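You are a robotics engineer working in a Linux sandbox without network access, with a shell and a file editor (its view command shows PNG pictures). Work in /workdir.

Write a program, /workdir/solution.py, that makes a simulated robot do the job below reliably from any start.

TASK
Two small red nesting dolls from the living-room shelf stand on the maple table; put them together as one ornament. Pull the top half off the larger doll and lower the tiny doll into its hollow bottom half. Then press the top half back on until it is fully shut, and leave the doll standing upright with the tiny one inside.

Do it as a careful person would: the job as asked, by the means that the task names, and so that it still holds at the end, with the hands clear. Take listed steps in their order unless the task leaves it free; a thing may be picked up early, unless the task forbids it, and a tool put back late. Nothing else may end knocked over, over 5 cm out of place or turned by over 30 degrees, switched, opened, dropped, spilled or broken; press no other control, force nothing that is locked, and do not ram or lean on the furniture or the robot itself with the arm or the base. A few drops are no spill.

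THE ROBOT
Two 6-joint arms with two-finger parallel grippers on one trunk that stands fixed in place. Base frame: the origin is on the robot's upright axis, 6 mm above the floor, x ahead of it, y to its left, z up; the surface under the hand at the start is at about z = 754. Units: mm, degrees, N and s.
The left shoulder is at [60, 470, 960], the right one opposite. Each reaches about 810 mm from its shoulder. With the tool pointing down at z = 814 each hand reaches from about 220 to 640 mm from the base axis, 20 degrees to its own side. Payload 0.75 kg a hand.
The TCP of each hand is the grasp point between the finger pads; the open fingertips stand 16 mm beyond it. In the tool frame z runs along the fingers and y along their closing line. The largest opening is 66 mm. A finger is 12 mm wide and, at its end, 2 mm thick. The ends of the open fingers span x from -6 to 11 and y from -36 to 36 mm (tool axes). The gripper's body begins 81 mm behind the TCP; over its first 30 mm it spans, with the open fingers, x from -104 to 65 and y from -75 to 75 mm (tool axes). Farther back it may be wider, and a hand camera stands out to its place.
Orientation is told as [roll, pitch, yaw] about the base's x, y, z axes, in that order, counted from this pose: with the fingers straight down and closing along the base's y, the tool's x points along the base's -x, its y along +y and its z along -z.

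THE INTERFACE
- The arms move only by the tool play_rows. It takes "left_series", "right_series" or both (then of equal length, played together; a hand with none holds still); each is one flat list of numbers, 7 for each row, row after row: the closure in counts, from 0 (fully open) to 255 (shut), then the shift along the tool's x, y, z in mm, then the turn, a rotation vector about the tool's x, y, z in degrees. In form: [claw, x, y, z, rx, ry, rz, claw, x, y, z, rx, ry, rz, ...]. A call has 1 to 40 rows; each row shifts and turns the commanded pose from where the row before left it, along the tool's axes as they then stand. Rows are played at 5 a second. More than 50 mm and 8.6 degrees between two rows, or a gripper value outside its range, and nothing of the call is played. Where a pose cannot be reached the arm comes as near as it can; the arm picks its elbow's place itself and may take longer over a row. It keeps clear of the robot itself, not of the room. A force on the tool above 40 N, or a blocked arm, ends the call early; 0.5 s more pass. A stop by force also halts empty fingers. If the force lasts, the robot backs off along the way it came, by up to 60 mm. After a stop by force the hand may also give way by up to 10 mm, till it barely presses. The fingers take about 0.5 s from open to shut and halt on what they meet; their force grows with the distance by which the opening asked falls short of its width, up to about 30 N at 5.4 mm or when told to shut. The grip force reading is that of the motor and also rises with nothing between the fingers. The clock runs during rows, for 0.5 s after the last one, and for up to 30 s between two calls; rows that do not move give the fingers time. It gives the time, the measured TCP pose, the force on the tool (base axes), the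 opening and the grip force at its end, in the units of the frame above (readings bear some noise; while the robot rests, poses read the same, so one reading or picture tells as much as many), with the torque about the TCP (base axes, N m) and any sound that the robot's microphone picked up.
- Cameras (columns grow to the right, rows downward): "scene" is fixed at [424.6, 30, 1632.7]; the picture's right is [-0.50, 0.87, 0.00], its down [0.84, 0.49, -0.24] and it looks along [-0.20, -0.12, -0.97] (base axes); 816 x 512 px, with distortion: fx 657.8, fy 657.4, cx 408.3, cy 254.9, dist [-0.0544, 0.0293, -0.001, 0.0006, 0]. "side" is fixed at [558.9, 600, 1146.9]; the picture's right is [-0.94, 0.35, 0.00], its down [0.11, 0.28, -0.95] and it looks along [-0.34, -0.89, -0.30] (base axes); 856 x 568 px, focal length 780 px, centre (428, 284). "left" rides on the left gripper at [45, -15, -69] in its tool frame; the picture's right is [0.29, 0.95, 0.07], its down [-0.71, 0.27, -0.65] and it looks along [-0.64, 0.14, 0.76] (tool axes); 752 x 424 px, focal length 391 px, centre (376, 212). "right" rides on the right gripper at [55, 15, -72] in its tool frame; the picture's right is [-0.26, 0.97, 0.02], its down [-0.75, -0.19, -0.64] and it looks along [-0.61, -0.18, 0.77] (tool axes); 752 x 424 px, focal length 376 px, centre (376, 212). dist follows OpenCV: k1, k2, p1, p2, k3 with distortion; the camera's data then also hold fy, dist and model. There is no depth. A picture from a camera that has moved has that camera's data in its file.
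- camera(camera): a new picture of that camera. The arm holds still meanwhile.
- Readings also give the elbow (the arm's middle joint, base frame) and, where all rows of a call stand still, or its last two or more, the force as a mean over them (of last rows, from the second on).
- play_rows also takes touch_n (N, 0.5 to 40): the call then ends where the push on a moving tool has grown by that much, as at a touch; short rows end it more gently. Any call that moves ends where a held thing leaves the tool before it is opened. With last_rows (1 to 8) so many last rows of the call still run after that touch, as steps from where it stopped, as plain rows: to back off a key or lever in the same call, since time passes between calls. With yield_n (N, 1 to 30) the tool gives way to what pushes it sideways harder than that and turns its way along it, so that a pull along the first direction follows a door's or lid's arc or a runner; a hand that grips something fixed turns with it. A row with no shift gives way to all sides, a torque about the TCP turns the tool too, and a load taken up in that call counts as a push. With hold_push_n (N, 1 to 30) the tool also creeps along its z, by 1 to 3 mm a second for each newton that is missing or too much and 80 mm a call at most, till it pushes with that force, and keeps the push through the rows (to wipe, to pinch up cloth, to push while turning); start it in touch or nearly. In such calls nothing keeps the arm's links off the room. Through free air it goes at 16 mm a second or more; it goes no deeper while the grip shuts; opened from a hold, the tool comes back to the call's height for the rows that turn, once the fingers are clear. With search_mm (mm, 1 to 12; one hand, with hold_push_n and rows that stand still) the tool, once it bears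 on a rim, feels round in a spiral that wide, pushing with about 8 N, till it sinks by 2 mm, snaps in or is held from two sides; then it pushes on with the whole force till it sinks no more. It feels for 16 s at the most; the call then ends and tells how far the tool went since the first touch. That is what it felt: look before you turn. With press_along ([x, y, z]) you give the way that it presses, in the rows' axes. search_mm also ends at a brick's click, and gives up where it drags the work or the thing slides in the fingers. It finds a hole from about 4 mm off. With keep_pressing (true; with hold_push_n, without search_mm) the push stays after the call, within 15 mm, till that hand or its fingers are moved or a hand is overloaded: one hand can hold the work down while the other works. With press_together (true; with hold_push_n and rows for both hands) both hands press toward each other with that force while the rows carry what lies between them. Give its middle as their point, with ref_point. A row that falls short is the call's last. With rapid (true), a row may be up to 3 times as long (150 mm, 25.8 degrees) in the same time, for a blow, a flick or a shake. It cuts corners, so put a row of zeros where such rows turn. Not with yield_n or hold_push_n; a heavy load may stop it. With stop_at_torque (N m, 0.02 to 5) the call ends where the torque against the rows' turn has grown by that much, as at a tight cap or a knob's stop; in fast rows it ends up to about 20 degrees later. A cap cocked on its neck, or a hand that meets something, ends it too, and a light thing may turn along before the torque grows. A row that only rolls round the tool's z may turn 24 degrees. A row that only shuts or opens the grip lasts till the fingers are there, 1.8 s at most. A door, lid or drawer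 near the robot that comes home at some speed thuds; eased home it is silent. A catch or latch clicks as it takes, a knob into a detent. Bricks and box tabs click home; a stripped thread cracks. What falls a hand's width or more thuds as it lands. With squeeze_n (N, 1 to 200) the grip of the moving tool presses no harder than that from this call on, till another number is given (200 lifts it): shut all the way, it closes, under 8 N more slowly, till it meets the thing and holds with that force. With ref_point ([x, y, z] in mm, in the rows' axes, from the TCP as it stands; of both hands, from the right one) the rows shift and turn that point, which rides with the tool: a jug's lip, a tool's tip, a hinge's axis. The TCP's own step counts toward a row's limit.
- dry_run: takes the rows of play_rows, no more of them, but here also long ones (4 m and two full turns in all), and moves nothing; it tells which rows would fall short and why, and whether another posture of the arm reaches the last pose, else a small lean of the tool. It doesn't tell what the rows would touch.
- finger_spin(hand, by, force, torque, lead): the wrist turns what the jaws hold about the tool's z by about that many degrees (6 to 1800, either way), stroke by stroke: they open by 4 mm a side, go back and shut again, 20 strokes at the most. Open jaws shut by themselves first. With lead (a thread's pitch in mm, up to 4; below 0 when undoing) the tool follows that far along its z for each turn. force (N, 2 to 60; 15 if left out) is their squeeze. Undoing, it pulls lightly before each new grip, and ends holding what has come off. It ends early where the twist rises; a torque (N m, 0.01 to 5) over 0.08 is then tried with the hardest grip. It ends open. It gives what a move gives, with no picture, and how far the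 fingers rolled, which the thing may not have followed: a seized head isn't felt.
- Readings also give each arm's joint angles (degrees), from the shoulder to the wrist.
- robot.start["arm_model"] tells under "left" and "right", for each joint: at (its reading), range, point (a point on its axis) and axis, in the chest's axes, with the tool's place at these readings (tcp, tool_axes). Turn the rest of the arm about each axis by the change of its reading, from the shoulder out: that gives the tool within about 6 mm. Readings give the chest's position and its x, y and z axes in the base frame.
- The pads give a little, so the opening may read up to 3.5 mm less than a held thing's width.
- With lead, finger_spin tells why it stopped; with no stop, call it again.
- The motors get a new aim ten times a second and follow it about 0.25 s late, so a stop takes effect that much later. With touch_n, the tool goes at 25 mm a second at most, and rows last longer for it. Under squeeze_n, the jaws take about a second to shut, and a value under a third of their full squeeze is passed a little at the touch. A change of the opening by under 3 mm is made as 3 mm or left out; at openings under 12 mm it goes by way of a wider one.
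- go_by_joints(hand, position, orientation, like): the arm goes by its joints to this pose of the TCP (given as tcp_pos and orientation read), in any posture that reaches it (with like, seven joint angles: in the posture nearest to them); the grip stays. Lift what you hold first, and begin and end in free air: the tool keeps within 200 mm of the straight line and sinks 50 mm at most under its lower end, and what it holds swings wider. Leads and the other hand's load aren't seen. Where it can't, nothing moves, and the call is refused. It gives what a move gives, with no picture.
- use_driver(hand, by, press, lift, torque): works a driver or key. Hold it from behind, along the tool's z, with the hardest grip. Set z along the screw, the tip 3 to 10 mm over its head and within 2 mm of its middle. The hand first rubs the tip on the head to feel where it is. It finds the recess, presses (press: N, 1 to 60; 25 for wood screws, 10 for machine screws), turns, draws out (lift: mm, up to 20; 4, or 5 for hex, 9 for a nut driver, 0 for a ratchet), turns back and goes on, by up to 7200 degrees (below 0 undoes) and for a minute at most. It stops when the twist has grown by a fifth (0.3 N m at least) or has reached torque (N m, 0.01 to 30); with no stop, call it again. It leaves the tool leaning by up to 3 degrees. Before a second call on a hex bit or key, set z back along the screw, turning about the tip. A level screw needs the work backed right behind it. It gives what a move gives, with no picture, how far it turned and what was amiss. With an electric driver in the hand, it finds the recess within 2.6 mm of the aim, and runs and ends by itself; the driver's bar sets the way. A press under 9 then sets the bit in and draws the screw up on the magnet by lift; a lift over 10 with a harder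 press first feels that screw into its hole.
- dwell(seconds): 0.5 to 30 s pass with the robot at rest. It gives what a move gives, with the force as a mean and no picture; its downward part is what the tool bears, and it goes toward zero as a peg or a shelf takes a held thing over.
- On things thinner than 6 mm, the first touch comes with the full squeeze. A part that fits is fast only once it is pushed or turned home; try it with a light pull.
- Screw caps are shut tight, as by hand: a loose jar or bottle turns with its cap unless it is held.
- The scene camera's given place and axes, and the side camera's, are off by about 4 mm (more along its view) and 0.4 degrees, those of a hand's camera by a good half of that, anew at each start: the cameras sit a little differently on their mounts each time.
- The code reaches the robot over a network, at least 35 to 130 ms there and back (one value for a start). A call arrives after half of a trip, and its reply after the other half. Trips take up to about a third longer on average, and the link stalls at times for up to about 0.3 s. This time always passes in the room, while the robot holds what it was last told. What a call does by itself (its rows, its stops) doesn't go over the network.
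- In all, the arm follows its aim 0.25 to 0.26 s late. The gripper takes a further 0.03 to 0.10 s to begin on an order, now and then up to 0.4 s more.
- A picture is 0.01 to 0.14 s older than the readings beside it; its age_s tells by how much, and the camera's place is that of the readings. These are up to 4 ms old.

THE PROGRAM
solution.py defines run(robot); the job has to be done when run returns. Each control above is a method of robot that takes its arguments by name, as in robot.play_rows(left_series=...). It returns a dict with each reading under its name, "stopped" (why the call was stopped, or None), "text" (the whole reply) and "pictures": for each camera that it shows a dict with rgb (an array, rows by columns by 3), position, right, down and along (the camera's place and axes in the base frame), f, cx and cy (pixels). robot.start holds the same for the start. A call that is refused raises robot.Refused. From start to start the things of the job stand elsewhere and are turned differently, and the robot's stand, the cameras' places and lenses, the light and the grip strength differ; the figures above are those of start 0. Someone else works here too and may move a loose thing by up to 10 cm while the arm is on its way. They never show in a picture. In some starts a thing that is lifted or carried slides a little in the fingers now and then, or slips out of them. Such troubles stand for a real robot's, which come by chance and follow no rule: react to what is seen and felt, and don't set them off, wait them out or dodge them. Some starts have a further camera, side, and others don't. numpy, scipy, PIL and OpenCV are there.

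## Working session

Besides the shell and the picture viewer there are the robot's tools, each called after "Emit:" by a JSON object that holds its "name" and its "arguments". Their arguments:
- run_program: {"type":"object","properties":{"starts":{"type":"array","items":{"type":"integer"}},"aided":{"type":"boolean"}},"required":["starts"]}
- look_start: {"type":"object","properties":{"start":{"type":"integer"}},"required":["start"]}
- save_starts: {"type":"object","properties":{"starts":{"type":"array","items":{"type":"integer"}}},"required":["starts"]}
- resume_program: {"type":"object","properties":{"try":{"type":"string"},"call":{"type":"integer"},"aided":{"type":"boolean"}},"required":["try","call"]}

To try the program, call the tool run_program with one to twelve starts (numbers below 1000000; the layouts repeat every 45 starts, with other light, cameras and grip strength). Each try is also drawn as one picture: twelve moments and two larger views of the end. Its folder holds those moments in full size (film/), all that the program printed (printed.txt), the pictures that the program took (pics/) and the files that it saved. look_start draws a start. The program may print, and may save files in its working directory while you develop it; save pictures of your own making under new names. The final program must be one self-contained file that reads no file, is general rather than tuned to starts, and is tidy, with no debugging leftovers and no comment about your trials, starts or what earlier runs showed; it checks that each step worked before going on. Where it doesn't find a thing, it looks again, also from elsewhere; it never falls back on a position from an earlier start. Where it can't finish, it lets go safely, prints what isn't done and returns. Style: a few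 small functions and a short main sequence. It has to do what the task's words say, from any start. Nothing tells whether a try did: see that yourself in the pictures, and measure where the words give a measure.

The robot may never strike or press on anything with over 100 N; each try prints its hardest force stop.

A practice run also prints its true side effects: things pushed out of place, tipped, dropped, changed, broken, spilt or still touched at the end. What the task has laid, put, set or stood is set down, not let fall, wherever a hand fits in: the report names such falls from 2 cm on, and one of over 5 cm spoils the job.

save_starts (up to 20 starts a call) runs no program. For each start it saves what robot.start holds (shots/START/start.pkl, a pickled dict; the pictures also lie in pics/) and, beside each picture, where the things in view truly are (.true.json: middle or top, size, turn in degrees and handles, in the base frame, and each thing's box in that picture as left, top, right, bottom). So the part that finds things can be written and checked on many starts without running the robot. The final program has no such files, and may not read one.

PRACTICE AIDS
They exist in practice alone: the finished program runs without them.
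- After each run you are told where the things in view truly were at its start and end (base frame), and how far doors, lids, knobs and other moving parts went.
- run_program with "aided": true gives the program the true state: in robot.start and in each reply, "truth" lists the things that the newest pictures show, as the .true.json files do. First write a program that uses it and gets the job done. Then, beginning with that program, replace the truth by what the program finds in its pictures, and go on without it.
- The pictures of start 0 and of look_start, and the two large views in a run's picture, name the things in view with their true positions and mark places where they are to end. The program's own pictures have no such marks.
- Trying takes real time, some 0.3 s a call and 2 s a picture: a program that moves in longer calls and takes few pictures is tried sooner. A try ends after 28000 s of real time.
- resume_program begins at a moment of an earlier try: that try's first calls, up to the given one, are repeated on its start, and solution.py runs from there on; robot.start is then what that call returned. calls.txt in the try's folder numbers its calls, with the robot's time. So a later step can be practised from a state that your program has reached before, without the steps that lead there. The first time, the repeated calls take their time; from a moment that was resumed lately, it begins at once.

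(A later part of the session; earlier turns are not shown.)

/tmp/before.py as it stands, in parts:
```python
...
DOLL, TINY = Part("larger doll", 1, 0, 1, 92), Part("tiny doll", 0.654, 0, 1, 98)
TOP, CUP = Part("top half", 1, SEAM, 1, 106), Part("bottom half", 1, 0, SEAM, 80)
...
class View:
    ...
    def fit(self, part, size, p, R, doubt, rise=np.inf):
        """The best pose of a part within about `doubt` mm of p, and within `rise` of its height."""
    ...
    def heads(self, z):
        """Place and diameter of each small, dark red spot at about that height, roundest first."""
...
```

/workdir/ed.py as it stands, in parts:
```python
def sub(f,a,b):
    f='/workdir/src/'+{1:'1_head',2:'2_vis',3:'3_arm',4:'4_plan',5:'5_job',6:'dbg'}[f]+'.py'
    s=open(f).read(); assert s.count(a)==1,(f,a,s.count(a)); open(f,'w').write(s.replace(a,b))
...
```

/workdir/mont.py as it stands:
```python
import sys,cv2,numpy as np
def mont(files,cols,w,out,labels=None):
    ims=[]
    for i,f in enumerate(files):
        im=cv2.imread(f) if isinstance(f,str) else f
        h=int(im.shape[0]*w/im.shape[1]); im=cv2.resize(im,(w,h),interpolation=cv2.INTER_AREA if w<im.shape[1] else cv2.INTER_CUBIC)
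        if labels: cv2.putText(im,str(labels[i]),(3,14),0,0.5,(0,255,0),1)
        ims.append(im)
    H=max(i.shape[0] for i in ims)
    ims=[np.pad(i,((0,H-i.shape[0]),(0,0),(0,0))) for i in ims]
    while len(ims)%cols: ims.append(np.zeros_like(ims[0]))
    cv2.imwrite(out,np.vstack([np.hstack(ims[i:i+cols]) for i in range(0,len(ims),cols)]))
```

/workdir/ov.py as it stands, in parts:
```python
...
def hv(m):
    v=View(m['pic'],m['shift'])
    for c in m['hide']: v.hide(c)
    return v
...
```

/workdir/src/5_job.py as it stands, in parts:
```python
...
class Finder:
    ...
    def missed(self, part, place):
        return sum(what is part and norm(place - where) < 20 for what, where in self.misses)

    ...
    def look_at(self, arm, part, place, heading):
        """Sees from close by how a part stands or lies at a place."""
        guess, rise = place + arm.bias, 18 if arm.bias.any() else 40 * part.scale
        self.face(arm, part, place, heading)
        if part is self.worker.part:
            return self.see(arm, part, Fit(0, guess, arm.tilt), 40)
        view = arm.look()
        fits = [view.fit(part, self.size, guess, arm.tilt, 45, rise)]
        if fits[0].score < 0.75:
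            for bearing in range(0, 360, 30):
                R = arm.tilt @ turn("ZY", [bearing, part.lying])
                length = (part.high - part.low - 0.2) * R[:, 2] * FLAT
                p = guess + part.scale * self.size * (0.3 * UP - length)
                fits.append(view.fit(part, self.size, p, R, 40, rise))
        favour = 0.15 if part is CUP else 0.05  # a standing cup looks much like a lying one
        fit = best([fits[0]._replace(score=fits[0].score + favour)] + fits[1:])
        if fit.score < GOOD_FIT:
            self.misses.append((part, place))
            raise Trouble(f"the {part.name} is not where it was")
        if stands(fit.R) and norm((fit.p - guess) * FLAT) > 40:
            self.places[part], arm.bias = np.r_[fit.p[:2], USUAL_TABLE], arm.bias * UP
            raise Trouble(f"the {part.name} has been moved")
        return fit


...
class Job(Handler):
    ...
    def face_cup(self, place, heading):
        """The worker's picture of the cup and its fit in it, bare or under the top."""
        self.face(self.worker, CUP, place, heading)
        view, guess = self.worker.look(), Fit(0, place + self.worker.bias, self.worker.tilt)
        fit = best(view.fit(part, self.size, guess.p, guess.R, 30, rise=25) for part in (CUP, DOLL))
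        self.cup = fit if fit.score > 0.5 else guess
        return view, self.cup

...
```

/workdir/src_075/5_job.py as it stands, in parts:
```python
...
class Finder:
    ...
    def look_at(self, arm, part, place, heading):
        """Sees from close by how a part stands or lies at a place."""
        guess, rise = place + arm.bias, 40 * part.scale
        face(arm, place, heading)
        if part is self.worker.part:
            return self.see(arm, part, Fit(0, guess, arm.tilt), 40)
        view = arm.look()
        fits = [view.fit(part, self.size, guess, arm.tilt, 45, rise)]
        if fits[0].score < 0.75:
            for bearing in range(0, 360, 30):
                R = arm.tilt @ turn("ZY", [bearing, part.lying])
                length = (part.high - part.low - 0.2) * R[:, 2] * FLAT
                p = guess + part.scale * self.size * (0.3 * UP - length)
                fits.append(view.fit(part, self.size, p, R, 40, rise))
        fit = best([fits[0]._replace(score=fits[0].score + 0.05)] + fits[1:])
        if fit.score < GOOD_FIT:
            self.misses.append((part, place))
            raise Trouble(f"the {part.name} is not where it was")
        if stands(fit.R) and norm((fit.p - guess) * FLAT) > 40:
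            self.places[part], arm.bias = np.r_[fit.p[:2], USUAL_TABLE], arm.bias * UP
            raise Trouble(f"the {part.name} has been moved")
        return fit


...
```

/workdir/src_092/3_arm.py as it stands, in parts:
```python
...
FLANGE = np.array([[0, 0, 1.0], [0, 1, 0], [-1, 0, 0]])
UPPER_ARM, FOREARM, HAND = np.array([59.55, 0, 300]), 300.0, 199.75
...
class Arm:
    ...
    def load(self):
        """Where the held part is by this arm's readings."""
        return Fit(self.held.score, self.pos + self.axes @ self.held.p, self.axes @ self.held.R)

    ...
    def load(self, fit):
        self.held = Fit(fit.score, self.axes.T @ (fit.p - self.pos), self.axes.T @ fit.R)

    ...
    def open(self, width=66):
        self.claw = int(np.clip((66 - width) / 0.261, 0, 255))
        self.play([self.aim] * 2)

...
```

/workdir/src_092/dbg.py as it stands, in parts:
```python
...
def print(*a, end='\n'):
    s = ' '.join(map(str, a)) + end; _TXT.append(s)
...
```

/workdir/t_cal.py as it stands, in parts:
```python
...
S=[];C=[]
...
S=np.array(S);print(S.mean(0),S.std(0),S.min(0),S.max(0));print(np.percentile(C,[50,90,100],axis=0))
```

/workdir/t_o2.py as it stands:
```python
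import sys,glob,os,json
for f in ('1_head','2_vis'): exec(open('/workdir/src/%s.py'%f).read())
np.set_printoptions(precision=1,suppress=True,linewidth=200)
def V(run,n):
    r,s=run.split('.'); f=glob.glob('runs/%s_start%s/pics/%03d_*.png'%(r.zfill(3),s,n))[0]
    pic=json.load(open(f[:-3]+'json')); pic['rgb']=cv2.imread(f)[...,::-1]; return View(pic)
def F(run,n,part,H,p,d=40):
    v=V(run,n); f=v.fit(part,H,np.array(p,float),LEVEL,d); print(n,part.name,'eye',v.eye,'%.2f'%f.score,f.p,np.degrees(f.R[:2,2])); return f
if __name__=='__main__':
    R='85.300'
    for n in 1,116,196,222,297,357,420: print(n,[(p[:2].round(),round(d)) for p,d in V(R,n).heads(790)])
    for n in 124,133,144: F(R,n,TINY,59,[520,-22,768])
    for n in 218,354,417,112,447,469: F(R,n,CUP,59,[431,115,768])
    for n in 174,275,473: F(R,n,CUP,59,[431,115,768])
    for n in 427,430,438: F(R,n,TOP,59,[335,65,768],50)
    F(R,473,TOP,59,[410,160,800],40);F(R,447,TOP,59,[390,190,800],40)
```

Emit:
{"name": "run_program", "arguments": {"starts": [312,313,314,315,316,317,318,319,320,321,322,323]}}

```text
start 312: the program ran to its end; ended at 188 s after 160 calls; force stops 0; side effects: none; picture: runs/092_start312/film.png
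truly, at the start (base frame, mm): second smallest nesting doll middle [473.0, 44.0, 777.0], turned 70.0 degrees; smallest nesting doll middle [341.0, 25.0, 781.0], turned -109.0 degrees; top of the second smallest nesting doll middle [473.0, 44.0, 802.0], turned 70.0 degrees; poetry book middle [615.0, -314.0, 796.0], turned 32.0 degrees; travel book middle [615.0, -314.0, 775.0], turned 45.0 degrees; tumbler middle [648.0, 382.0, 809.0], turned 144.0 degrees; tea timer middle [725.0, 185.0, 826.0], turned 86.0 degrees
truly, at the end (base frame, mm): second smallest nesting doll middle [475.0, 46.0, 777.0], turned 64.0 degrees; smallest nesting doll middle [475.0, 47.0, 784.0], turned -112.0 degrees; top of the second smallest nesting doll middle [475.0, 46.0, 802.0], turned 70.0 degrees; poetry book middle [615.0, -314.0, 796.0], turned 32.0 degrees; travel book middle [615.0, -314.0, 775.0], turned 45.0 degrees; tumbler middle [648.0, 382.0, 809.0], turned 144.0 degrees
Done: the doll stands shut, with the tiny one inside.

start 313: the program ran to its end; ended at 218 s after 190 calls; force stops 0; side effects: none; picture: runs/092_start313/film.png
truly, at the start (base frame, mm): second smallest nesting doll middle [445.0, 18.0, 769.0], turned 88.0 degrees; smallest nesting doll middle [485.0, -65.0, 773.0], turned 37.0 degrees; top of the second smallest nesting doll middle [445.0, 18.0, 794.0], turned 88.0 degrees; tea timer middle [674.0, 206.0, 819.0], turned 40.0 degrees; poetry book middle [628.0, -328.0, 789.0], turned 63.0 degrees; travel book middle [628.0, -328.0, 768.0], turned 76.0 degrees; tumbler middle [618.0, 355.0, 802.0], turned 99.0 degrees
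truly, at the end (base frame, mm): second smallest nesting doll middle [445.0, 20.0, 769.0], turned 87.0 degrees; smallest nesting doll middle [445.0, 20.0, 777.0], turned 38.0 degrees; top of the second smallest nesting doll middle [445.0, 20.0, 794.0], turned 87.0 degrees; poetry book middle [628.0, -328.0, 789.0], turned 63.0 degrees; tumbler middle [618.0, 355.0, 802.0], turned 99.0 degrees; travel book middle [628.0, -328.0, 768.0], turned 76.0 degrees; tea timer middle [674.0, 206.0, 819.0], turned 40.0 degrees; mug middle [635.0, 455.0, 804.0], turned -161.0 degrees
Done: the doll stands shut, with the tiny one inside.

start 314: the program ran to its end; ended at 236 s after 192 calls; force stops 0; side effects: none; picture: runs/092_start314/film.png
truly, at the start (base frame, mm): second smallest nesting doll middle [476.0, 67.0, 766.0], turned 108.0 degrees; smallest nesting doll middle [497.0, -44.0, 770.0], turned 145.0 degrees; top of the second smallest nesting doll middle [476.0, 67.0, 791.0], turned 108.0 degrees; tumbler middle [600.0, 348.0, 798.0], turned 114.0 degrees; poetry book middle [618.0, -273.0, 785.0], turned 83.0 degrees; travel book middle [618.0, -273.0, 764.0], turned 96.0 degrees; tea timer middle [702.0, 238.0, 815.0], turned 49.0 degrees; teaspoon middle [713.0, 381.0, 759.0], turned 71.0 degrees
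truly, at the end (base frame, mm): second smallest nesting doll middle [476.0, 66.0, 766.0], turned 111.0 degrees; smallest nesting doll middle [478.0, 65.0, 773.0], turned 142.0 degrees; top of the second smallest nesting doll middle [476.0, 66.0, 791.0], turned 109.0 degrees; tumbler middle [600.0, 348.0, 798.0], turned 114.0 degrees; poetry book middle [618.0, -273.0, 785.0], turned 83.0 degrees; travel book middle [618.0, -273.0, 764.0], turned 96.0 degrees; tea timer middle [702.0, 238.0, 815.0], turned 49.0 degrees
Done: the doll stands shut, with the tiny one inside.

start 315: the program ran to its end; ended at 205 s after 178 calls; force stops 0; side effects: none; picture: runs/092_start315/film.png
truly, at the start (base frame, mm): second smallest nesting doll middle [480.0, -5.0, 769.0], turned 69.0 degrees; smallest nesting doll middle [337.0, -116.0, 774.0], turned 68.0 degrees; top of the second smallest nesting doll middle [480.0, -5.0, 797.0], turned 69.0 degrees; poetry book middle [628.0, -302.0, 787.0], turned 65.0 degrees; travel book middle [628.0, -303.0, 766.0], turned 77.0 degrees
truly, at the end (base frame, mm): second smallest nesting doll middle [476.0, -6.0, 769.0], turned 68.0 degrees; smallest nesting doll middle [475.0, -6.0, 778.0], turned 64.0 degrees; top of the second smallest nesting doll middle [476.0, -6.0, 797.0], turned 64.0 degrees; poetry book middle [628.0, -302.0, 787.0], turned 65.0 degrees; travel book middle [628.0, -303.0, 766.0], turned 77.0 degrees; tumbler middle [672.0, 242.0, 800.0], turned 128.0 degrees
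Done: the doll stands shut, with the tiny one inside.

start 316: the program ran to its end; ended at 1097 s after 693 calls; force stops 0; side effects: none; picture: runs/092_start316/film.png
truly, at the start (base frame, mm): second smallest nesting doll middle [508.0, -58.0, 773.0], turned 72.0 degrees; smallest nesting doll middle [468.0, -21.0, 777.0], turned -59.0 degrees; top of the second smallest nesting doll middle [508.0, -58.0, 798.0], turned 72.0 degrees; poetry book middle [613.0, -391.0, 794.0], turned 46.0 degrees; travel book middle [613.0, -391.0, 773.0], turned 59.0 degrees
truly, at the end (base frame, mm): second smallest nesting doll middle [506.0, -59.0, 773.0], turned 70.0 degrees; smallest nesting doll middle [507.0, -60.0, 781.0], turned -110.0 degrees; top of the second smallest nesting doll middle [395.0, -68.0, 775.0], turned 96.0 degrees; poetry book middle [613.0, -391.0, 794.0], turned 46.0 degrees; travel book middle [613.0, -391.0, 773.0], turned 59.0 degrees
Trouble: the tiny doll had fallen over
Trouble: the top half is not where it was
Trouble: the right camera does not show the top half where it should be
Trouble: the top half is not where it was
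Trouble: the top half is not where it was
Trouble: the top half is not where it was
Trouble: the top half is not where it was
Trouble: the top half is not where it was
Trouble: the top half is not where it was
Trouble: the top half is not where it was
Trouble: the top half is not where it was
Trouble: the top half is not where it was
Trouble: the top half is not where it was
Trouble: the top half is not where it was
Trouble: the top half is not where it was
Not done: the top is not shut.

start 317: the program ran to its end; ended at 224 s after 181 calls; force stops 0; side effects: none; picture: runs/092_start317/film.png
truly, at the start (base frame, mm): second smallest nesting doll middle [408.0, 71.0, 772.0], turned 102.0 degrees; smallest nesting doll middle [292.0, -84.0, 777.0], turned 177.0 degrees; top of the second smallest nesting doll middle [408.0, 71.0, 800.0], turned 102.0 degrees; poetry book middle [551.0, -196.0, 791.0], turned 114.0 degrees; travel book middle [551.0, -196.0, 770.0], turned 127.0 degrees; tumbler middle [496.0, 428.0, 804.0], turned 148.0 degrees; tea timer middle [654.0, 300.0, 820.0], turned 82.0 degrees
truly, at the end (base frame, mm): second smallest nesting doll middle [408.0, 71.0, 772.0], turned 104.0 degrees; smallest nesting doll middle [409.0, 69.0, 781.0], turned 175.0 degrees; top of the second smallest nesting doll middle [408.0, 71.0, 800.0], turned 103.0 degrees; tumbler middle [496.0, 428.0, 804.0], turned 148.0 degrees; poetry book middle [551.0, -196.0, 791.0], turned 114.0 degrees; travel book middle [551.0, -196.0, 770.0], turned 127.0 degrees; tea timer middle [654.0, 300.0, 820.0], turned 82.0 degrees; napkin middle [580.0, -515.0, 759.0], its own corners [[688.0, -609.0, 758.0], [688.0, -603.0, 759.0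], [680.0, -605.0, 760.0], [677.0, -608.0, 762.0]], 26% lying open
Done: the doll stands shut, with the tiny one inside.

start 318: the program ran to its end; ended at 207 s after 178 calls; force stops 0; side effects: none; picture: runs/092_start318/film.png
truly, at the start (base frame, mm): second smallest nesting doll middle [439.0, 79.0, 765.0], turned 104.0 degrees; smallest nesting doll middle [330.0, 89.0, 769.0], turned -172.0 degrees; top of the second smallest nesting doll middle [439.0, 79.0, 791.0], turned 104.0 degrees
truly, at the end (base frame, mm): second smallest nesting doll middle [444.0, 81.0, 765.0], turned 102.0 degrees; smallest nesting doll middle [445.0, 79.0, 773.0], turned -165.0 degrees; top of the second smallest nesting doll middle [444.0, 81.0, 791.0], turned 111.0 degrees; poetry book middle [624.0, -229.0, 784.0], turned 37.0 degrees; travel book middle [625.0, -230.0, 763.0], turned 50.0 degrees; tea timer middle [674.0, 345.0, 814.0], turned 103.0 degrees
Done: the doll stands shut, with the tiny one inside.

start 319: the program ran to its end; ended at 248 s after 185 calls; force stops 0; side effects: none; picture: runs/092_start319/film.png
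truly, at the start (base frame, mm): second smallest nesting doll middle [442.0, 8.0, 766.0], turned 79.0 degrees; smallest nesting doll middle [458.0, -85.0, 770.0], turned -151.0 degrees; top of the second smallest nesting doll middle [442.0, 8.0, 791.0], turned 79.0 degrees; poetry book middle [620.0, -387.0, 785.0], turned 89.0 degrees; travel book middle [620.0, -387.0, 764.0], turned 102.0 degrees; tea timer middle [671.0, 129.0, 815.0], turned 90.0 degrees
truly, at the end (base frame, mm): second smallest nesting doll middle [439.0, 6.0, 766.0], turned 76.0 degrees; smallest nesting doll middle [441.0, 5.0, 774.0], turned -169.0 degrees; top of the second smallest nesting doll middle [439.0, 6.0, 791.0], turned 77.0 degrees; poetry book middle [620.0, -387.0, 785.0], turned 89.0 degrees; travel book middle [620.0, -387.0, 764.0], turned 102.0 degrees; tumbler middle [660.0, 329.0, 798.0], turned 32.0 degrees; tea timer middle [671.0, 129.0, 815.0], turned 90.0 degrees
Done: the doll stands shut, with the tiny one inside.

start 320: the program ran to its end; ended at 220 s after 180 calls; force stops 0; side effects: none; picture: runs/092_start320/film.png
truly, at the start (base frame, mm): second smallest nesting doll middle [446.0, 92.0, 780.0], turned 103.0 degrees; smallest nesting doll middle [366.0, 51.0, 785.0], turned 51.0 degrees; top of the second smallest nesting doll middle [446.0, 92.0, 808.0], turned 103.0 degrees; tea timer middle [637.0, 326.0, 828.0], turned 46.0 degrees; tumbler middle [628.0, 419.0, 811.0], turned 40.0 degrees; poetry book middle [632.0, -233.0, 798.0], turned 49.0 degrees; travel book middle [632.0, -233.0, 777.0], turned 62.0 degrees; mug middle [580.0, 539.0, 813.0], turned -163.0 degrees; mug middle [497.0, 659.0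, 813.0], turned -173.0 degrees
truly, at the end (base frame, mm): second smallest nesting doll middle [446.0, 91.0, 780.0], turned 107.0 degrees; smallest nesting doll middle [445.0, 91.0, 789.0], turned 89.0 degrees; top of the second smallest nesting doll middle [446.0, 91.0, 808.0], turned 103.0 degrees; tea timer middle [637.0, 326.0, 828.0], turned 46.0 degrees; poetry book middle [632.0, -233.0, 798.0], turned 49.0 degrees; travel book middle [632.0, -233.0, 777.0], turned 62.0 degrees; tumbler middle [628.0, 419.0, 811.0], turned 40.0 degrees; mug middle [580.0, 539.0, 813.0], turned -163.0 degrees
Done: the doll stands shut, with the tiny one inside.

start 321: the program ran to its end; ended at 235 s after 198 calls; force stops 0; side effects: none; picture: runs/092_start321/film.png
truly, at the start (base frame, mm): second smallest nesting doll middle [473.0, 72.0, 766.0], turned 84.0 degrees; smallest nesting doll middle [381.0, 7.0, 770.0], turned -143.0 degrees; top of the second smallest nesting doll middle [473.0, 72.0, 793.0], turned 84.0 degrees; tumbler middle [575.0, 430.0, 797.0], turned 47.0 degrees; poetry book middle [618.0, -256.0, 784.0], turned 119.0 degrees; tea timer middle [732.0, 273.0, 814.0], turned 88.0 degrees; travel book middle [618.0, -256.0, 763.0], turned 132.0 degrees
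truly, at the end (base frame, mm): second smallest nesting doll middle [473.0, 70.0, 766.0], turned 84.0 degrees; smallest nesting doll middle [474.0, 72.0, 774.0], turned -154.0 degrees; top of the second smallest nesting doll middle [473.0, 70.0, 793.0], turned 84.0 degrees; tumbler middle [575.0, 430.0, 797.0], turned 47.0 degrees; poetry book middle [618.0, -256.0, 784.0], turned 119.0 degrees; travel book middle [618.0, -256.0, 763.0], turned 132.0 degrees
Done: the doll stands shut, with the tiny one inside.

start 322: the program ran to its end; ended at 228 s after 188 calls; force stops 0; side effects: none; picture: runs/092_start322/film.png
truly, at the start (base frame, mm): second smallest nesting doll middle [501.0, 92.0, 777.0], turned 90.0 degrees; smallest nesting doll middle [436.0, 24.0, 781.0], turned 151.0 degrees; top of the second smallest nesting doll middle [501.0, 92.0, 802.0], turned 90.0 degrees; tea timer middle [733.0, 249.0, 827.0], turned 130.0 degrees; tumbler middle [695.0, 341.0, 810.0], turned 57.0 degrees
truly, at the end (base frame, mm): second smallest nesting doll middle [503.0, 91.0, 777.0], turned 90.0 degrees; smallest nesting doll middle [503.0, 92.0, 785.0], turned 146.0 degrees; top of the second smallest nesting doll middle [503.0, 91.0, 802.0], turned 90.0 degrees; poetry book middle [642.0, -280.0, 797.0], turned 101.0 degrees; travel book middle [642.0, -280.0, 776.0], turned 114.0 degrees
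Done: the doll stands shut, with the tiny one inside.

start 323: the program ran to its end; ended at 247 s after 201 calls; force stops 0; side effects: none; picture: runs/092_start323/film.png
truly, at the start (base frame, mm): second smallest nesting doll middle [439.0, -27.0, 768.0], turned 79.0 degrees; smallest nesting doll middle [306.0, -121.0, 773.0], turned 137.0 degrees; top of the second smallest nesting doll middle [439.0, -27.0, 796.0], turned 79.0 degrees; poetry book middle [563.0, -354.0, 787.0], turned 102.0 degrees; tea timer middle [692.0, 147.0, 816.0], turned 87.0 degrees; tumbler middle [633.0, 266.0, 800.0], turned 124.0 degrees; travel book middle [563.0, -354.0, 766.0], turned 115.0 degrees
truly, at the end (base frame, mm): second smallest nesting doll middle [436.0, -30.0, 768.0], turned 78.0 degrees; smallest nesting doll middle [435.0, -31.0, 777.0], turned 131.0 degrees; poetry book middle [563.0, -354.0, 787.0], turned 102.0 degrees; top of the second smallest nesting doll middle [436.0, -30.0, 796.0], turned 81.0 degrees; travel book middle [563.0, -354.0, 766.0], turned 115.0 degrees; tumbler middle [633.0, 266.0, 800.0], turned 124.0 degrees; mug middle [605.0, 411.0, 801.0], turned 175.0 degrees; mug middle [574.0, 530.0, 801.0], turned 169.0 degrees
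Done: the doll stands shut, with the tiny one inside.
```

View /workdir/runs/092_start316/film.png

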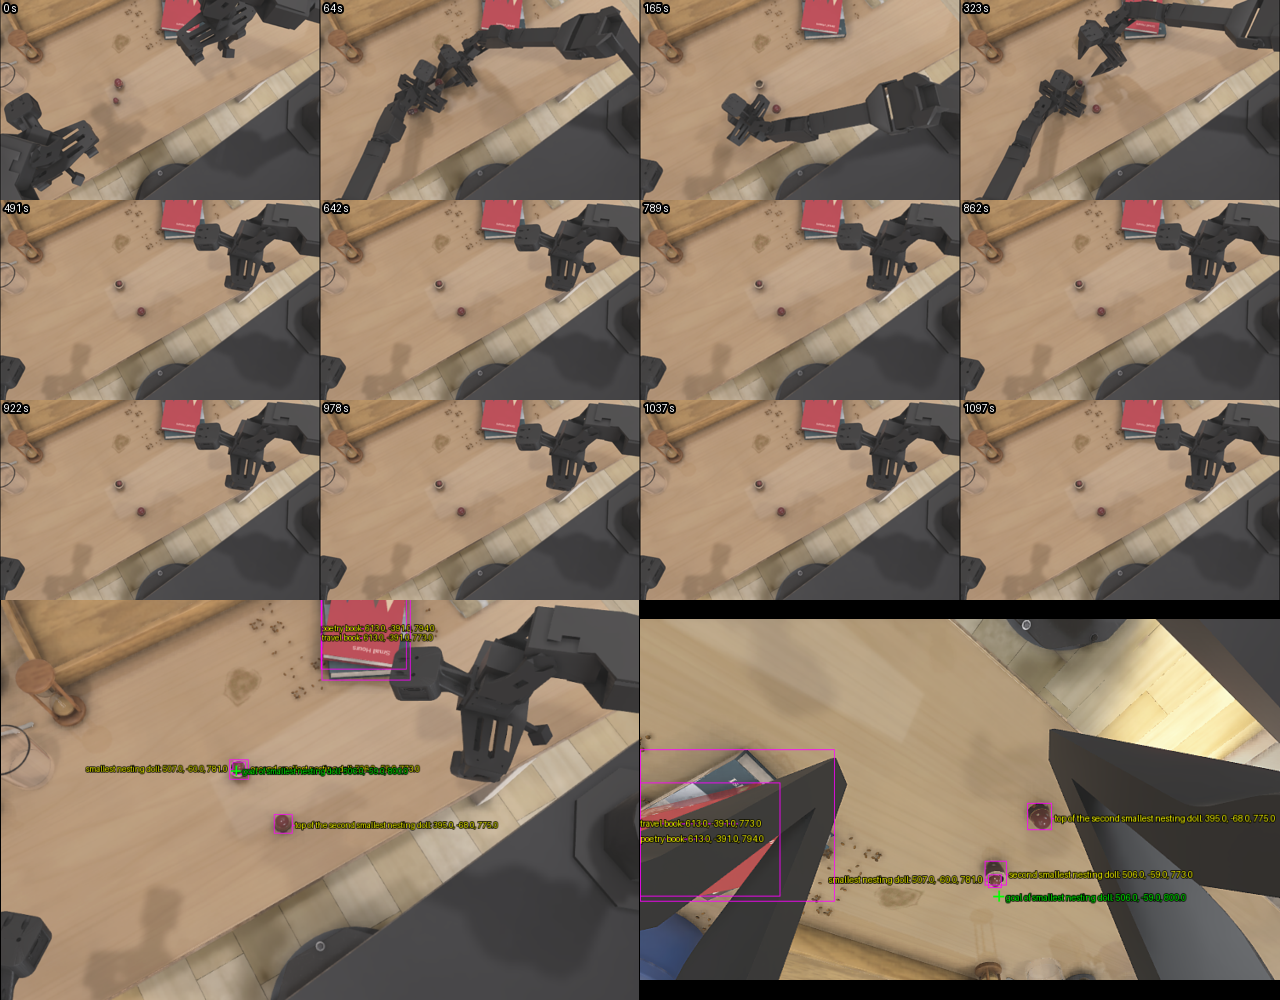

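```bash
cd /workdir; cat mp.py; ls runs/092_start316/pics/*.png | xargs -n1 basename | sed 's/.png//; s/_scene/s/; s/_right/r/; s/_left/l/' | tr '\n' ' '
```

```text
# mp.py run.start a-b [side]: montage of a try's saved pictures
import sys,glob,cv2,os
from mont import mont
r,s=sys.argv[1].split('.'); a,b=map(int,sys.argv[2].split('-')); side=sys.argv[3] if len(sys.argv)>3 else ''
F=[f for f in sorted(glob.glob('runs/%s_start%s/pics/*%s.png'%(r.zfill(3),s,side))) if a<=int(os.path.basename(f).split('_')[0])<=b]
ims=[cv2.imread(f)[:,100:-100] if 'scene' in f else cv2.imread(f)[::-1,::-1][:,110:-110].copy() for f in F]
c=4 if len(F)<=8 else 6 if len(F)<=30 else 8
mont(ims,c,1560//c,'pics/m.png',[os.path.basename(f)[:-4] for f in F])
000l 000r 000s 000_side 001s 005l 008l 012l 014l 018l 032l 035l 040l 047r 050r 053r 061r 064r 065l 069l 070r 071s 075l 085s 089l 100s 105r 107r 120r 132r 144r 170r 173s 180r 184r 190r 195r 197r 207l 216l 219l 221l 233l 244l 249r 250l 253r 254l 256r 257l 263r 264l 272l 273s 276r 283l 284l 285l 287s 290r 299s 303r 305r 307r 312r 316r 319r 325r 339r 340r 343s 350r 353r 367r 368r 372s 379r 382r 396r 397r 400s 407r 410r 424r 425r 428s 435r 438r 452r 453r 456s 460s 461l 468r 471r 485r 486r 489s 493s 494l 501r 504r 518r 519r 522s 526s 527l 534r 537r 551r 552r 555s 559s 560l 564s 565r 572r 575r 589r 590r 593s 597s 598l 602s 603r 610r 613r 627r 628r 631s 635s 636l 640s 641r 648r 651r 664r 665r 669s 673s 674l 678s 679r 686r 689r 702r 703r 707s 711s 712l 716s 717r 724r 727r 740r 741r 
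```

```bash
cd /workdir && python3 mp.py 92.316 286-440 right && cat > t_o3.py <<'E'
from t_o2 import *
R='92.316'
for n in 1,71,85,100,173,273,287,299,343,372,400,456,460: print(n,[(*p[:2].round().astype(int).tolist(),round(d)) for p,d in V(R,n).heads(790)])
for n in 290,303,305,307,312,316,319,325,353,382,410,438,471: F(R,n,TOP,52,[395,-68,760],45)
for n in 180,339,350: F(R,n,CUP,52,[506,-59,760],30)
for n in 184,190,195,197: F(R,n,TINY,52,[440,10,760],60)
E
python3 t_o3.py; sed -n '286,353p' runs/092_start316/calls.txt | cut -c1-150 | head -8
```

```text
1 [(473, -27, 16), (518, -65, 24)]
71 [(480, 41, 12)]
85 [(481, 40, 12)]
100 [(414, -65, 22), (481, 40, 12)]
173 [(414, -65, 22), (485, 50, 16)]
273 [(414, -65, 21), (515, -71, 14)]
287 [(414, -65, 22), (515, -71, 14)]
299 [(414, -65, 22), (514, -67, 15)]
343 [(398, -72, 22), (513, -67, 16)]
372 [(398, -72, 22), (513, -67, 15)]
400 [(398, -72, 22), (514, -67, 15)]
456 [(398, -72, 22), (513, -67, 15)]
460 [(399, -72, 21), (514, -67, 15)]
290 top half eye [258.7   8.  884.3] 0.93 [426.7 -53.8 764.8] [-0.3  1.2]
303 top half eye [261.5 -57.  834.6] 0.95 [418.4 -44.1 765.2] [-1.   2.1]
305 top half eye [332.1 -31.3 801.3] 0.96 [415.3 -49.5 764.2] [-1.6  2.3]
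307 top half eye [350.4 -35.4 794.8] 0.84 [414.5 -50.5 763.6] [-1.5  2.2]
312 top half eye [345.6 -41.3 794. ] 0.92 [413.6 -50.2 762.9] [-1.4  2.5]
316 top half eye [346.4 -44.3 792.5] 0.83 [413.3 -50.  762.7] [-1.2  2.4]
319 top half eye [341.5 -50.9 792.4] 0.87 [412.3 -49.1 762.7] [-2.   2.7]
325 top half eye [341.4 -55.6 793.4] 0.62 [396.  -58.1 761.6] [-1.4  2.5]
353 top half eye [258.3  25.4 885. ] 0.91 [411.5 -63.  765.3] [-0.7  0.8]
382 top half eye [256.2  24.5 884.9] 0.93 [411.5 -62.8 765.4] [-0.5  0.8]
410 top half eye [255.4  21.4 879.5] 0.93 [411.1 -62.7 765.7] [-0.6  0.9]
438 top half eye [257.5  24.3 885.2] 0.92 [411.3 -63.3 765.3] [-0.6  0.8]
471 top half eye [331.6  23.1 884.3] 0.92 [407.9 -69.7 762.2] [-1.3  1.1]
180 bottom half eye [ 495.4 -201.6  900.2] 0.69 [501.3 -59.7 741.2] [-1.4  2.8]
339 bottom half eye [ 421.5 -183.4  884.6] 0.66 [501.4 -53.7 746.9] [-1.6  2.5]
350 bottom half eye [ 496.6 -205.5  883.2] 0.68 [498.9 -58.7 743.3] [-1.5  2.3]
184 tiny doll eye [318.3  25.5 901. ] 0.75 [493.4  62.2 758.2] [-2.1  2.5]
190 tiny doll eye [374.5  40.8 852.2] 0.75 [486.6  60.7 760. ] [-2.7  3. ]
195 tiny doll eye [393.2  46.9 810.4] 0.17 [427.9  34.7 789.7] [-0.4  0.6]
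197 tiny doll eye [391.1  47.8 807.8] 0.16 [496.4  30.9 788.6] [-0.3 -1.4]
286 406.1 s play_rows
287 407.1 s play_rows
288 407.1 s camera
289 409.8 s play_rows
290 412.2 s play_rows
291 414.0 s play_rows
292 414.9 s play_rows
293 416.7 s play_rows
```

View /workdir/pics/m.png

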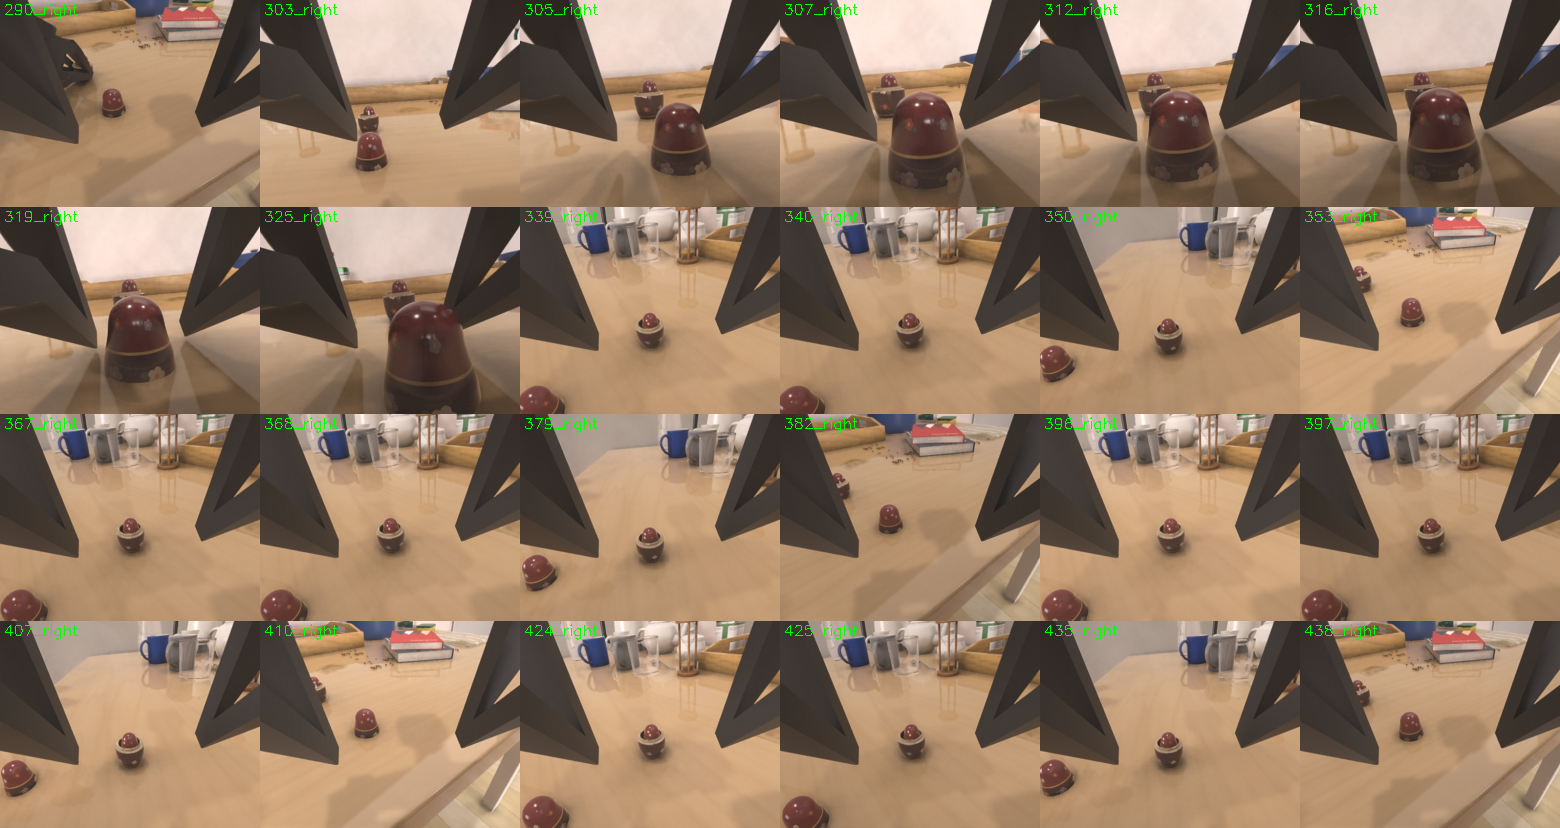

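```bash
cd /workdir && cat probe.py | head -30; cat > t_o3.py <<'E'
from t_o2 import *
exec(open('src/3_arm.py').read())
R='92.316'
def J(n):
    return json.load(open(glob.glob('runs/092_start316/pics/%03d_right.json'%n)[0]))
print(J(303).keys())
A0=np.array([[-0.26,0.97,0.02],[-0.75,-0.19,-0.64],[-0.61,-0.18,0.77]])
for n in 290,303,305,307,312,316,319,325,339,350,353:
    j=J(n); A=np.array([j[k] for k in('right','down','along')]); Rt=Rotation.from_matrix(A.T@A0).as_matrix()
    p=np.array(j['position'])-Rt@[55,15,-72]
    print(n,p,Rotation.from_matrix(Rt@FLANGE.T).as_euler('ZYX',degrees=True),'wrist',p-HAND*Rt[:,2])
E
python3 t_o3.py; grep -h SHORT runs/0{79,82,83,84,89,90,91}*/log.txt | sed 's/.*row [0-9]*: //; s/;.*//' | sort | uniq -c; grep -c SHORT runs/0{79,82,83,84,89,90,91}*/log.txt | grep -v ':0'
```

```text
def run(robot):
    print("\n".join(l[:230] for l in robot.start["text"].split("\n") if any(k in l for k in ("tcp","orient","joint ang","reach","width","stop"))))
    raise SystemExit(1)
dict_keys(['position', 'right', 'down', 'along', 'f', 'cx', 'cy', 'age_s'])
290 [328.1 -25.3 834.3] [-17.9  71.1  -4.7] wrist [ 266.7   -5.5 1023.3]
303 [352.7 -58.9 824.3] [  1.   44.8 -11.7] wrist [210.9 -61.4 965. ]
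305 [423.2 -34.7 790.2] [  0.4  45.2 -11.2] wrist [282.6 -35.7 932.1]
307 [440.7 -48.  783.7] [ -5.3  45.3 -11. ] wrist [300.7 -35.1 925.6]
312 [436.5 -47.  782.2] [ -0.3  45.7 -10. ] wrist [296.9 -46.2 925. ]
316 [437.6 -44.9 781.3] [  2.7  45.3 -10.3] wrist [297.1 -51.5 923.2]
319 [432.4 -43.4 781.3] [  7.7  45.2 -10.5] wrist [292.9 -62.2 923.1]
325 [431.2 -40.  782.1] [13.5 45.3 -9.4] wrist [294.6 -72.8 924.1]
339 [ 460.8 -117.4  834.3] [67.2 71.4 -4.4] wrist [ 436.1 -176.2 1023.5]
350 [ 497.8 -128.4  833.3] [97.3 71.  -4.2] wrist [ 506.  -192.8 1022.2]
353 [321.  -20.1 835.6] [-29.3  70.8  -6.2] wrist [ 263.6   12.2 1024.2]
```

```bash
cd /workdir && cat > t_rise.py <<'E'
import glob,re,pickle,numpy as np,builtins
from ov import *
Z={}; S=[]
for f in sorted(glob.glob('runs/0[5-9]*/log.txt')):
    T=open(f).read(); known=set()
    for m in re.finditer(r' > take (\w+) ([a-z ]+?) \[[^\n]*\n(?:\s+\. [lr] [^\n]*\n|SHORT[^\n]*\n)*\s+\. pic (\d+)[^\n]*\n\s+\. fit [a-z ]+ ([\d.]+) \[([^\]]*)\] moved \[([^\]]*)\]',T):
        arm,part,n,sc,p,mv=m.groups(); mv=np.fromstring(mv,sep=' ')
        if float(sc)>.62: Z.setdefault((part,arm in known),[]).append(mv[2]); S.append((f,int(n),part))
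        known.add(arm)
for k,v in Z.items(): builtins.print(k,len(v),'sd %.1f'%np.std(v),np.percentile(v,[0,2,50,98,100]).round(1))
# what a wrong part scores, and at which height
import random; random.seed(1)
for f in sorted({s[0] for s in S if s[0]>'runs/089'})[:22]:
    M=pickle.load(open(f[:-3]+'pkl','rb')); out=[]
    for want,is_ in (('top half',TINY),('tiny doll',TOP)):
        for _,n,part in [s for s in S if s[0]==f and s[2]==want][:1]:
            m=M[n]; _,H,p,R,d,fit=m['fits'][0]; w=hv(m).fit(is_,H,p,R,45,60); w2=hv(m).fit(is_,H,p,R,45,28)
            out.append('%s as %s %.2f dz %d (28: %.2f)'%(part,is_.name,w.score,(w.p-fit[1])[2],w2.score))
    builtins.print(*out,sep=' | ',flush=True)
E
timeout 570 python3 t_rise.py
```

```text
('larger doll', False) 354 sd 10.2 [-24.1 -20.5   1.8  14.9  20.6]
('tiny doll', True) 206 sd 4.6 [-14.6 -12.8  -2.8   6.4   8.8]
('top half', True) 234 sd 5.2 [-15.  -11.7  -1.   10.5  30.3]
('bottom half', True) 22 sd 8.2 [-17.1 -16.   -3.   12.1  14. ]
('larger doll', True) 87 sd 3.8 [-18.2  -6.4   0.8   6.9  12.9]
top half as tiny doll 0.53 dz -49 (28: 0.49) | tiny doll as top half 0.48 dz -40 (28: 0.29)

top half as tiny doll 0.55 dz 14 (28: 0.55) | tiny doll as top half 0.46 dz -38 (28: 0.34)
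top half as tiny doll 0.65 dz 35 (28: 0.65) | tiny doll as top half 0.35 dz -35 (28: 0.23)
top half as tiny doll 0.50 dz 30 (28: 0.42) | tiny doll as top half 0.42 dz -29 (28: 0.35)
top half as tiny doll 0.64 dz 33 (28: 0.41) | tiny doll as top half 0.40 dz -31 (28: 0.39)
top half as tiny doll 0.49 dz 18 (28: 0.49) | tiny doll as top half 0.48 dz -30 (28: 0.39)
top half as tiny doll 0.50 dz 33 (28: 0.50) | tiny doll as top half 0.35 dz -26 (28: 0.35)
top half as tiny doll 0.41 dz 21 (28: 0.41) | tiny doll as top half 0.38 dz -23 (28: 0.38)
top half as tiny doll 0.45 dz 27 (28: 0.45) | tiny doll as top half 0.39 dz -39 (28: 0.29)
top half as tiny doll 0.49 dz -38 (28: 0.42) | tiny doll as top half 0.41 dz -25 (28: 0.41)
top half as tiny doll 0.42 dz -15 (28: 0.42) | tiny doll as top half 0.40 dz -24 (28: 0.40)
top half as tiny doll 0.46 dz 22 (28: 0.46) | tiny doll as top half 0.42 dz -26 (28: 0.42)
top half as tiny doll 0.46 dz -27 (28: 0.46) | tiny doll as top half 0.42 dz -29 (28: 0.32)
top half as tiny doll 0.36 dz 6 (28: 0.36) | tiny doll as top half 0.33 dz -36 (28: 0.35)
top half as tiny doll 0.45 dz 21 (28: 0.45) | tiny doll as top half 0.40 dz -28 (28: 0.32)
top half as tiny doll 0.43 dz 17 (28: 0.43) | tiny doll as top half 0.40 dz -30 (28: 0.40)
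top half as tiny doll 0.47 dz 29 (28: 0.40) | tiny doll as top half 0.48 dz -40 (28: 0.33)
top half as tiny doll 0.38 dz 21 (28: 0.38) | tiny doll as top half 0.45 dz -27 (28: 0.29)
top half as tiny doll 0.43 dz 21 (28: 0.43) | tiny doll as top half 0.40 dz -27 (28: 0.31)
top half as tiny doll 0.46 dz 24 (28: 0.46) | tiny doll as top half 0.43 dz -38 (28: 0.31)
top half as tiny doll 0.49 dz -42 (28: 0.40) | tiny doll as top half 0.47 dz -30 (28: 0.28)
```

```bash
cd /workdir && python3 - <<'E'
from ed import *
sub(5,"        guess, rise = place + arm.bias, 18 if arm.bias.any() else 40 * part.scale\n","        guess, rise = place + arm.bias, 40 * part.scale\n")
sub(5,"        if fits[0].score < 0.75:\n","        if arm.bias.any() and not self.missed(part, place):\n            rise = 18\n        if fits[0].score < 0.75:\n")
sub(5,"30, rise=25) for part","30, rise=32) for part")
E
./mk.sh; sed -n '/def look_at/,/return fit$/p' src/5_job.py
```

```text
1477 solution.py
    def look_at(self, arm, part, place, heading):
        """Sees from close by how a part stands or lies at a place."""
        guess, rise = place + arm.bias, 40 * part.scale
        self.face(arm, part, place, heading)
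        if part is self.worker.part:
            return self.see(arm, part, Fit(0, guess, arm.tilt), 40)
        view = arm.look()
        fits = [view.fit(part, self.size, guess, arm.tilt, 45, rise)]
        if arm.bias.any() and not self.missed(part, place):
            rise = 18
        if fits[0].score < 0.75:
            for bearing in range(0, 360, 30):
                R = arm.tilt @ turn("ZY", [bearing, part.lying])
                length = (part.high - part.low - 0.2) * R[:, 2] * FLAT
                p = guess + part.scale * self.size * (0.3 * UP - length)
                fits.append(view.fit(part, self.size, p, R, 40, rise))
        favour = 0.15 if part is CUP else 0.05  # a standing cup looks much like a lying one
        fit = best([fits[0]._replace(score=fits[0].score + favour)] + fits[1:])
        if fit.score < GOOD_FIT:
            self.misses.append((part, place))
            raise Trouble(f"the {part.name} is not where it was")
        if stands(fit.R) and norm((fit.p - guess) * FLAT) > 40:
            self.places[part], arm.bias = np.r_[fit.p[:2], USUAL_TABLE], arm.bias * UP
            raise Trouble(f"the {part.name} has been moved")
        return fit
```

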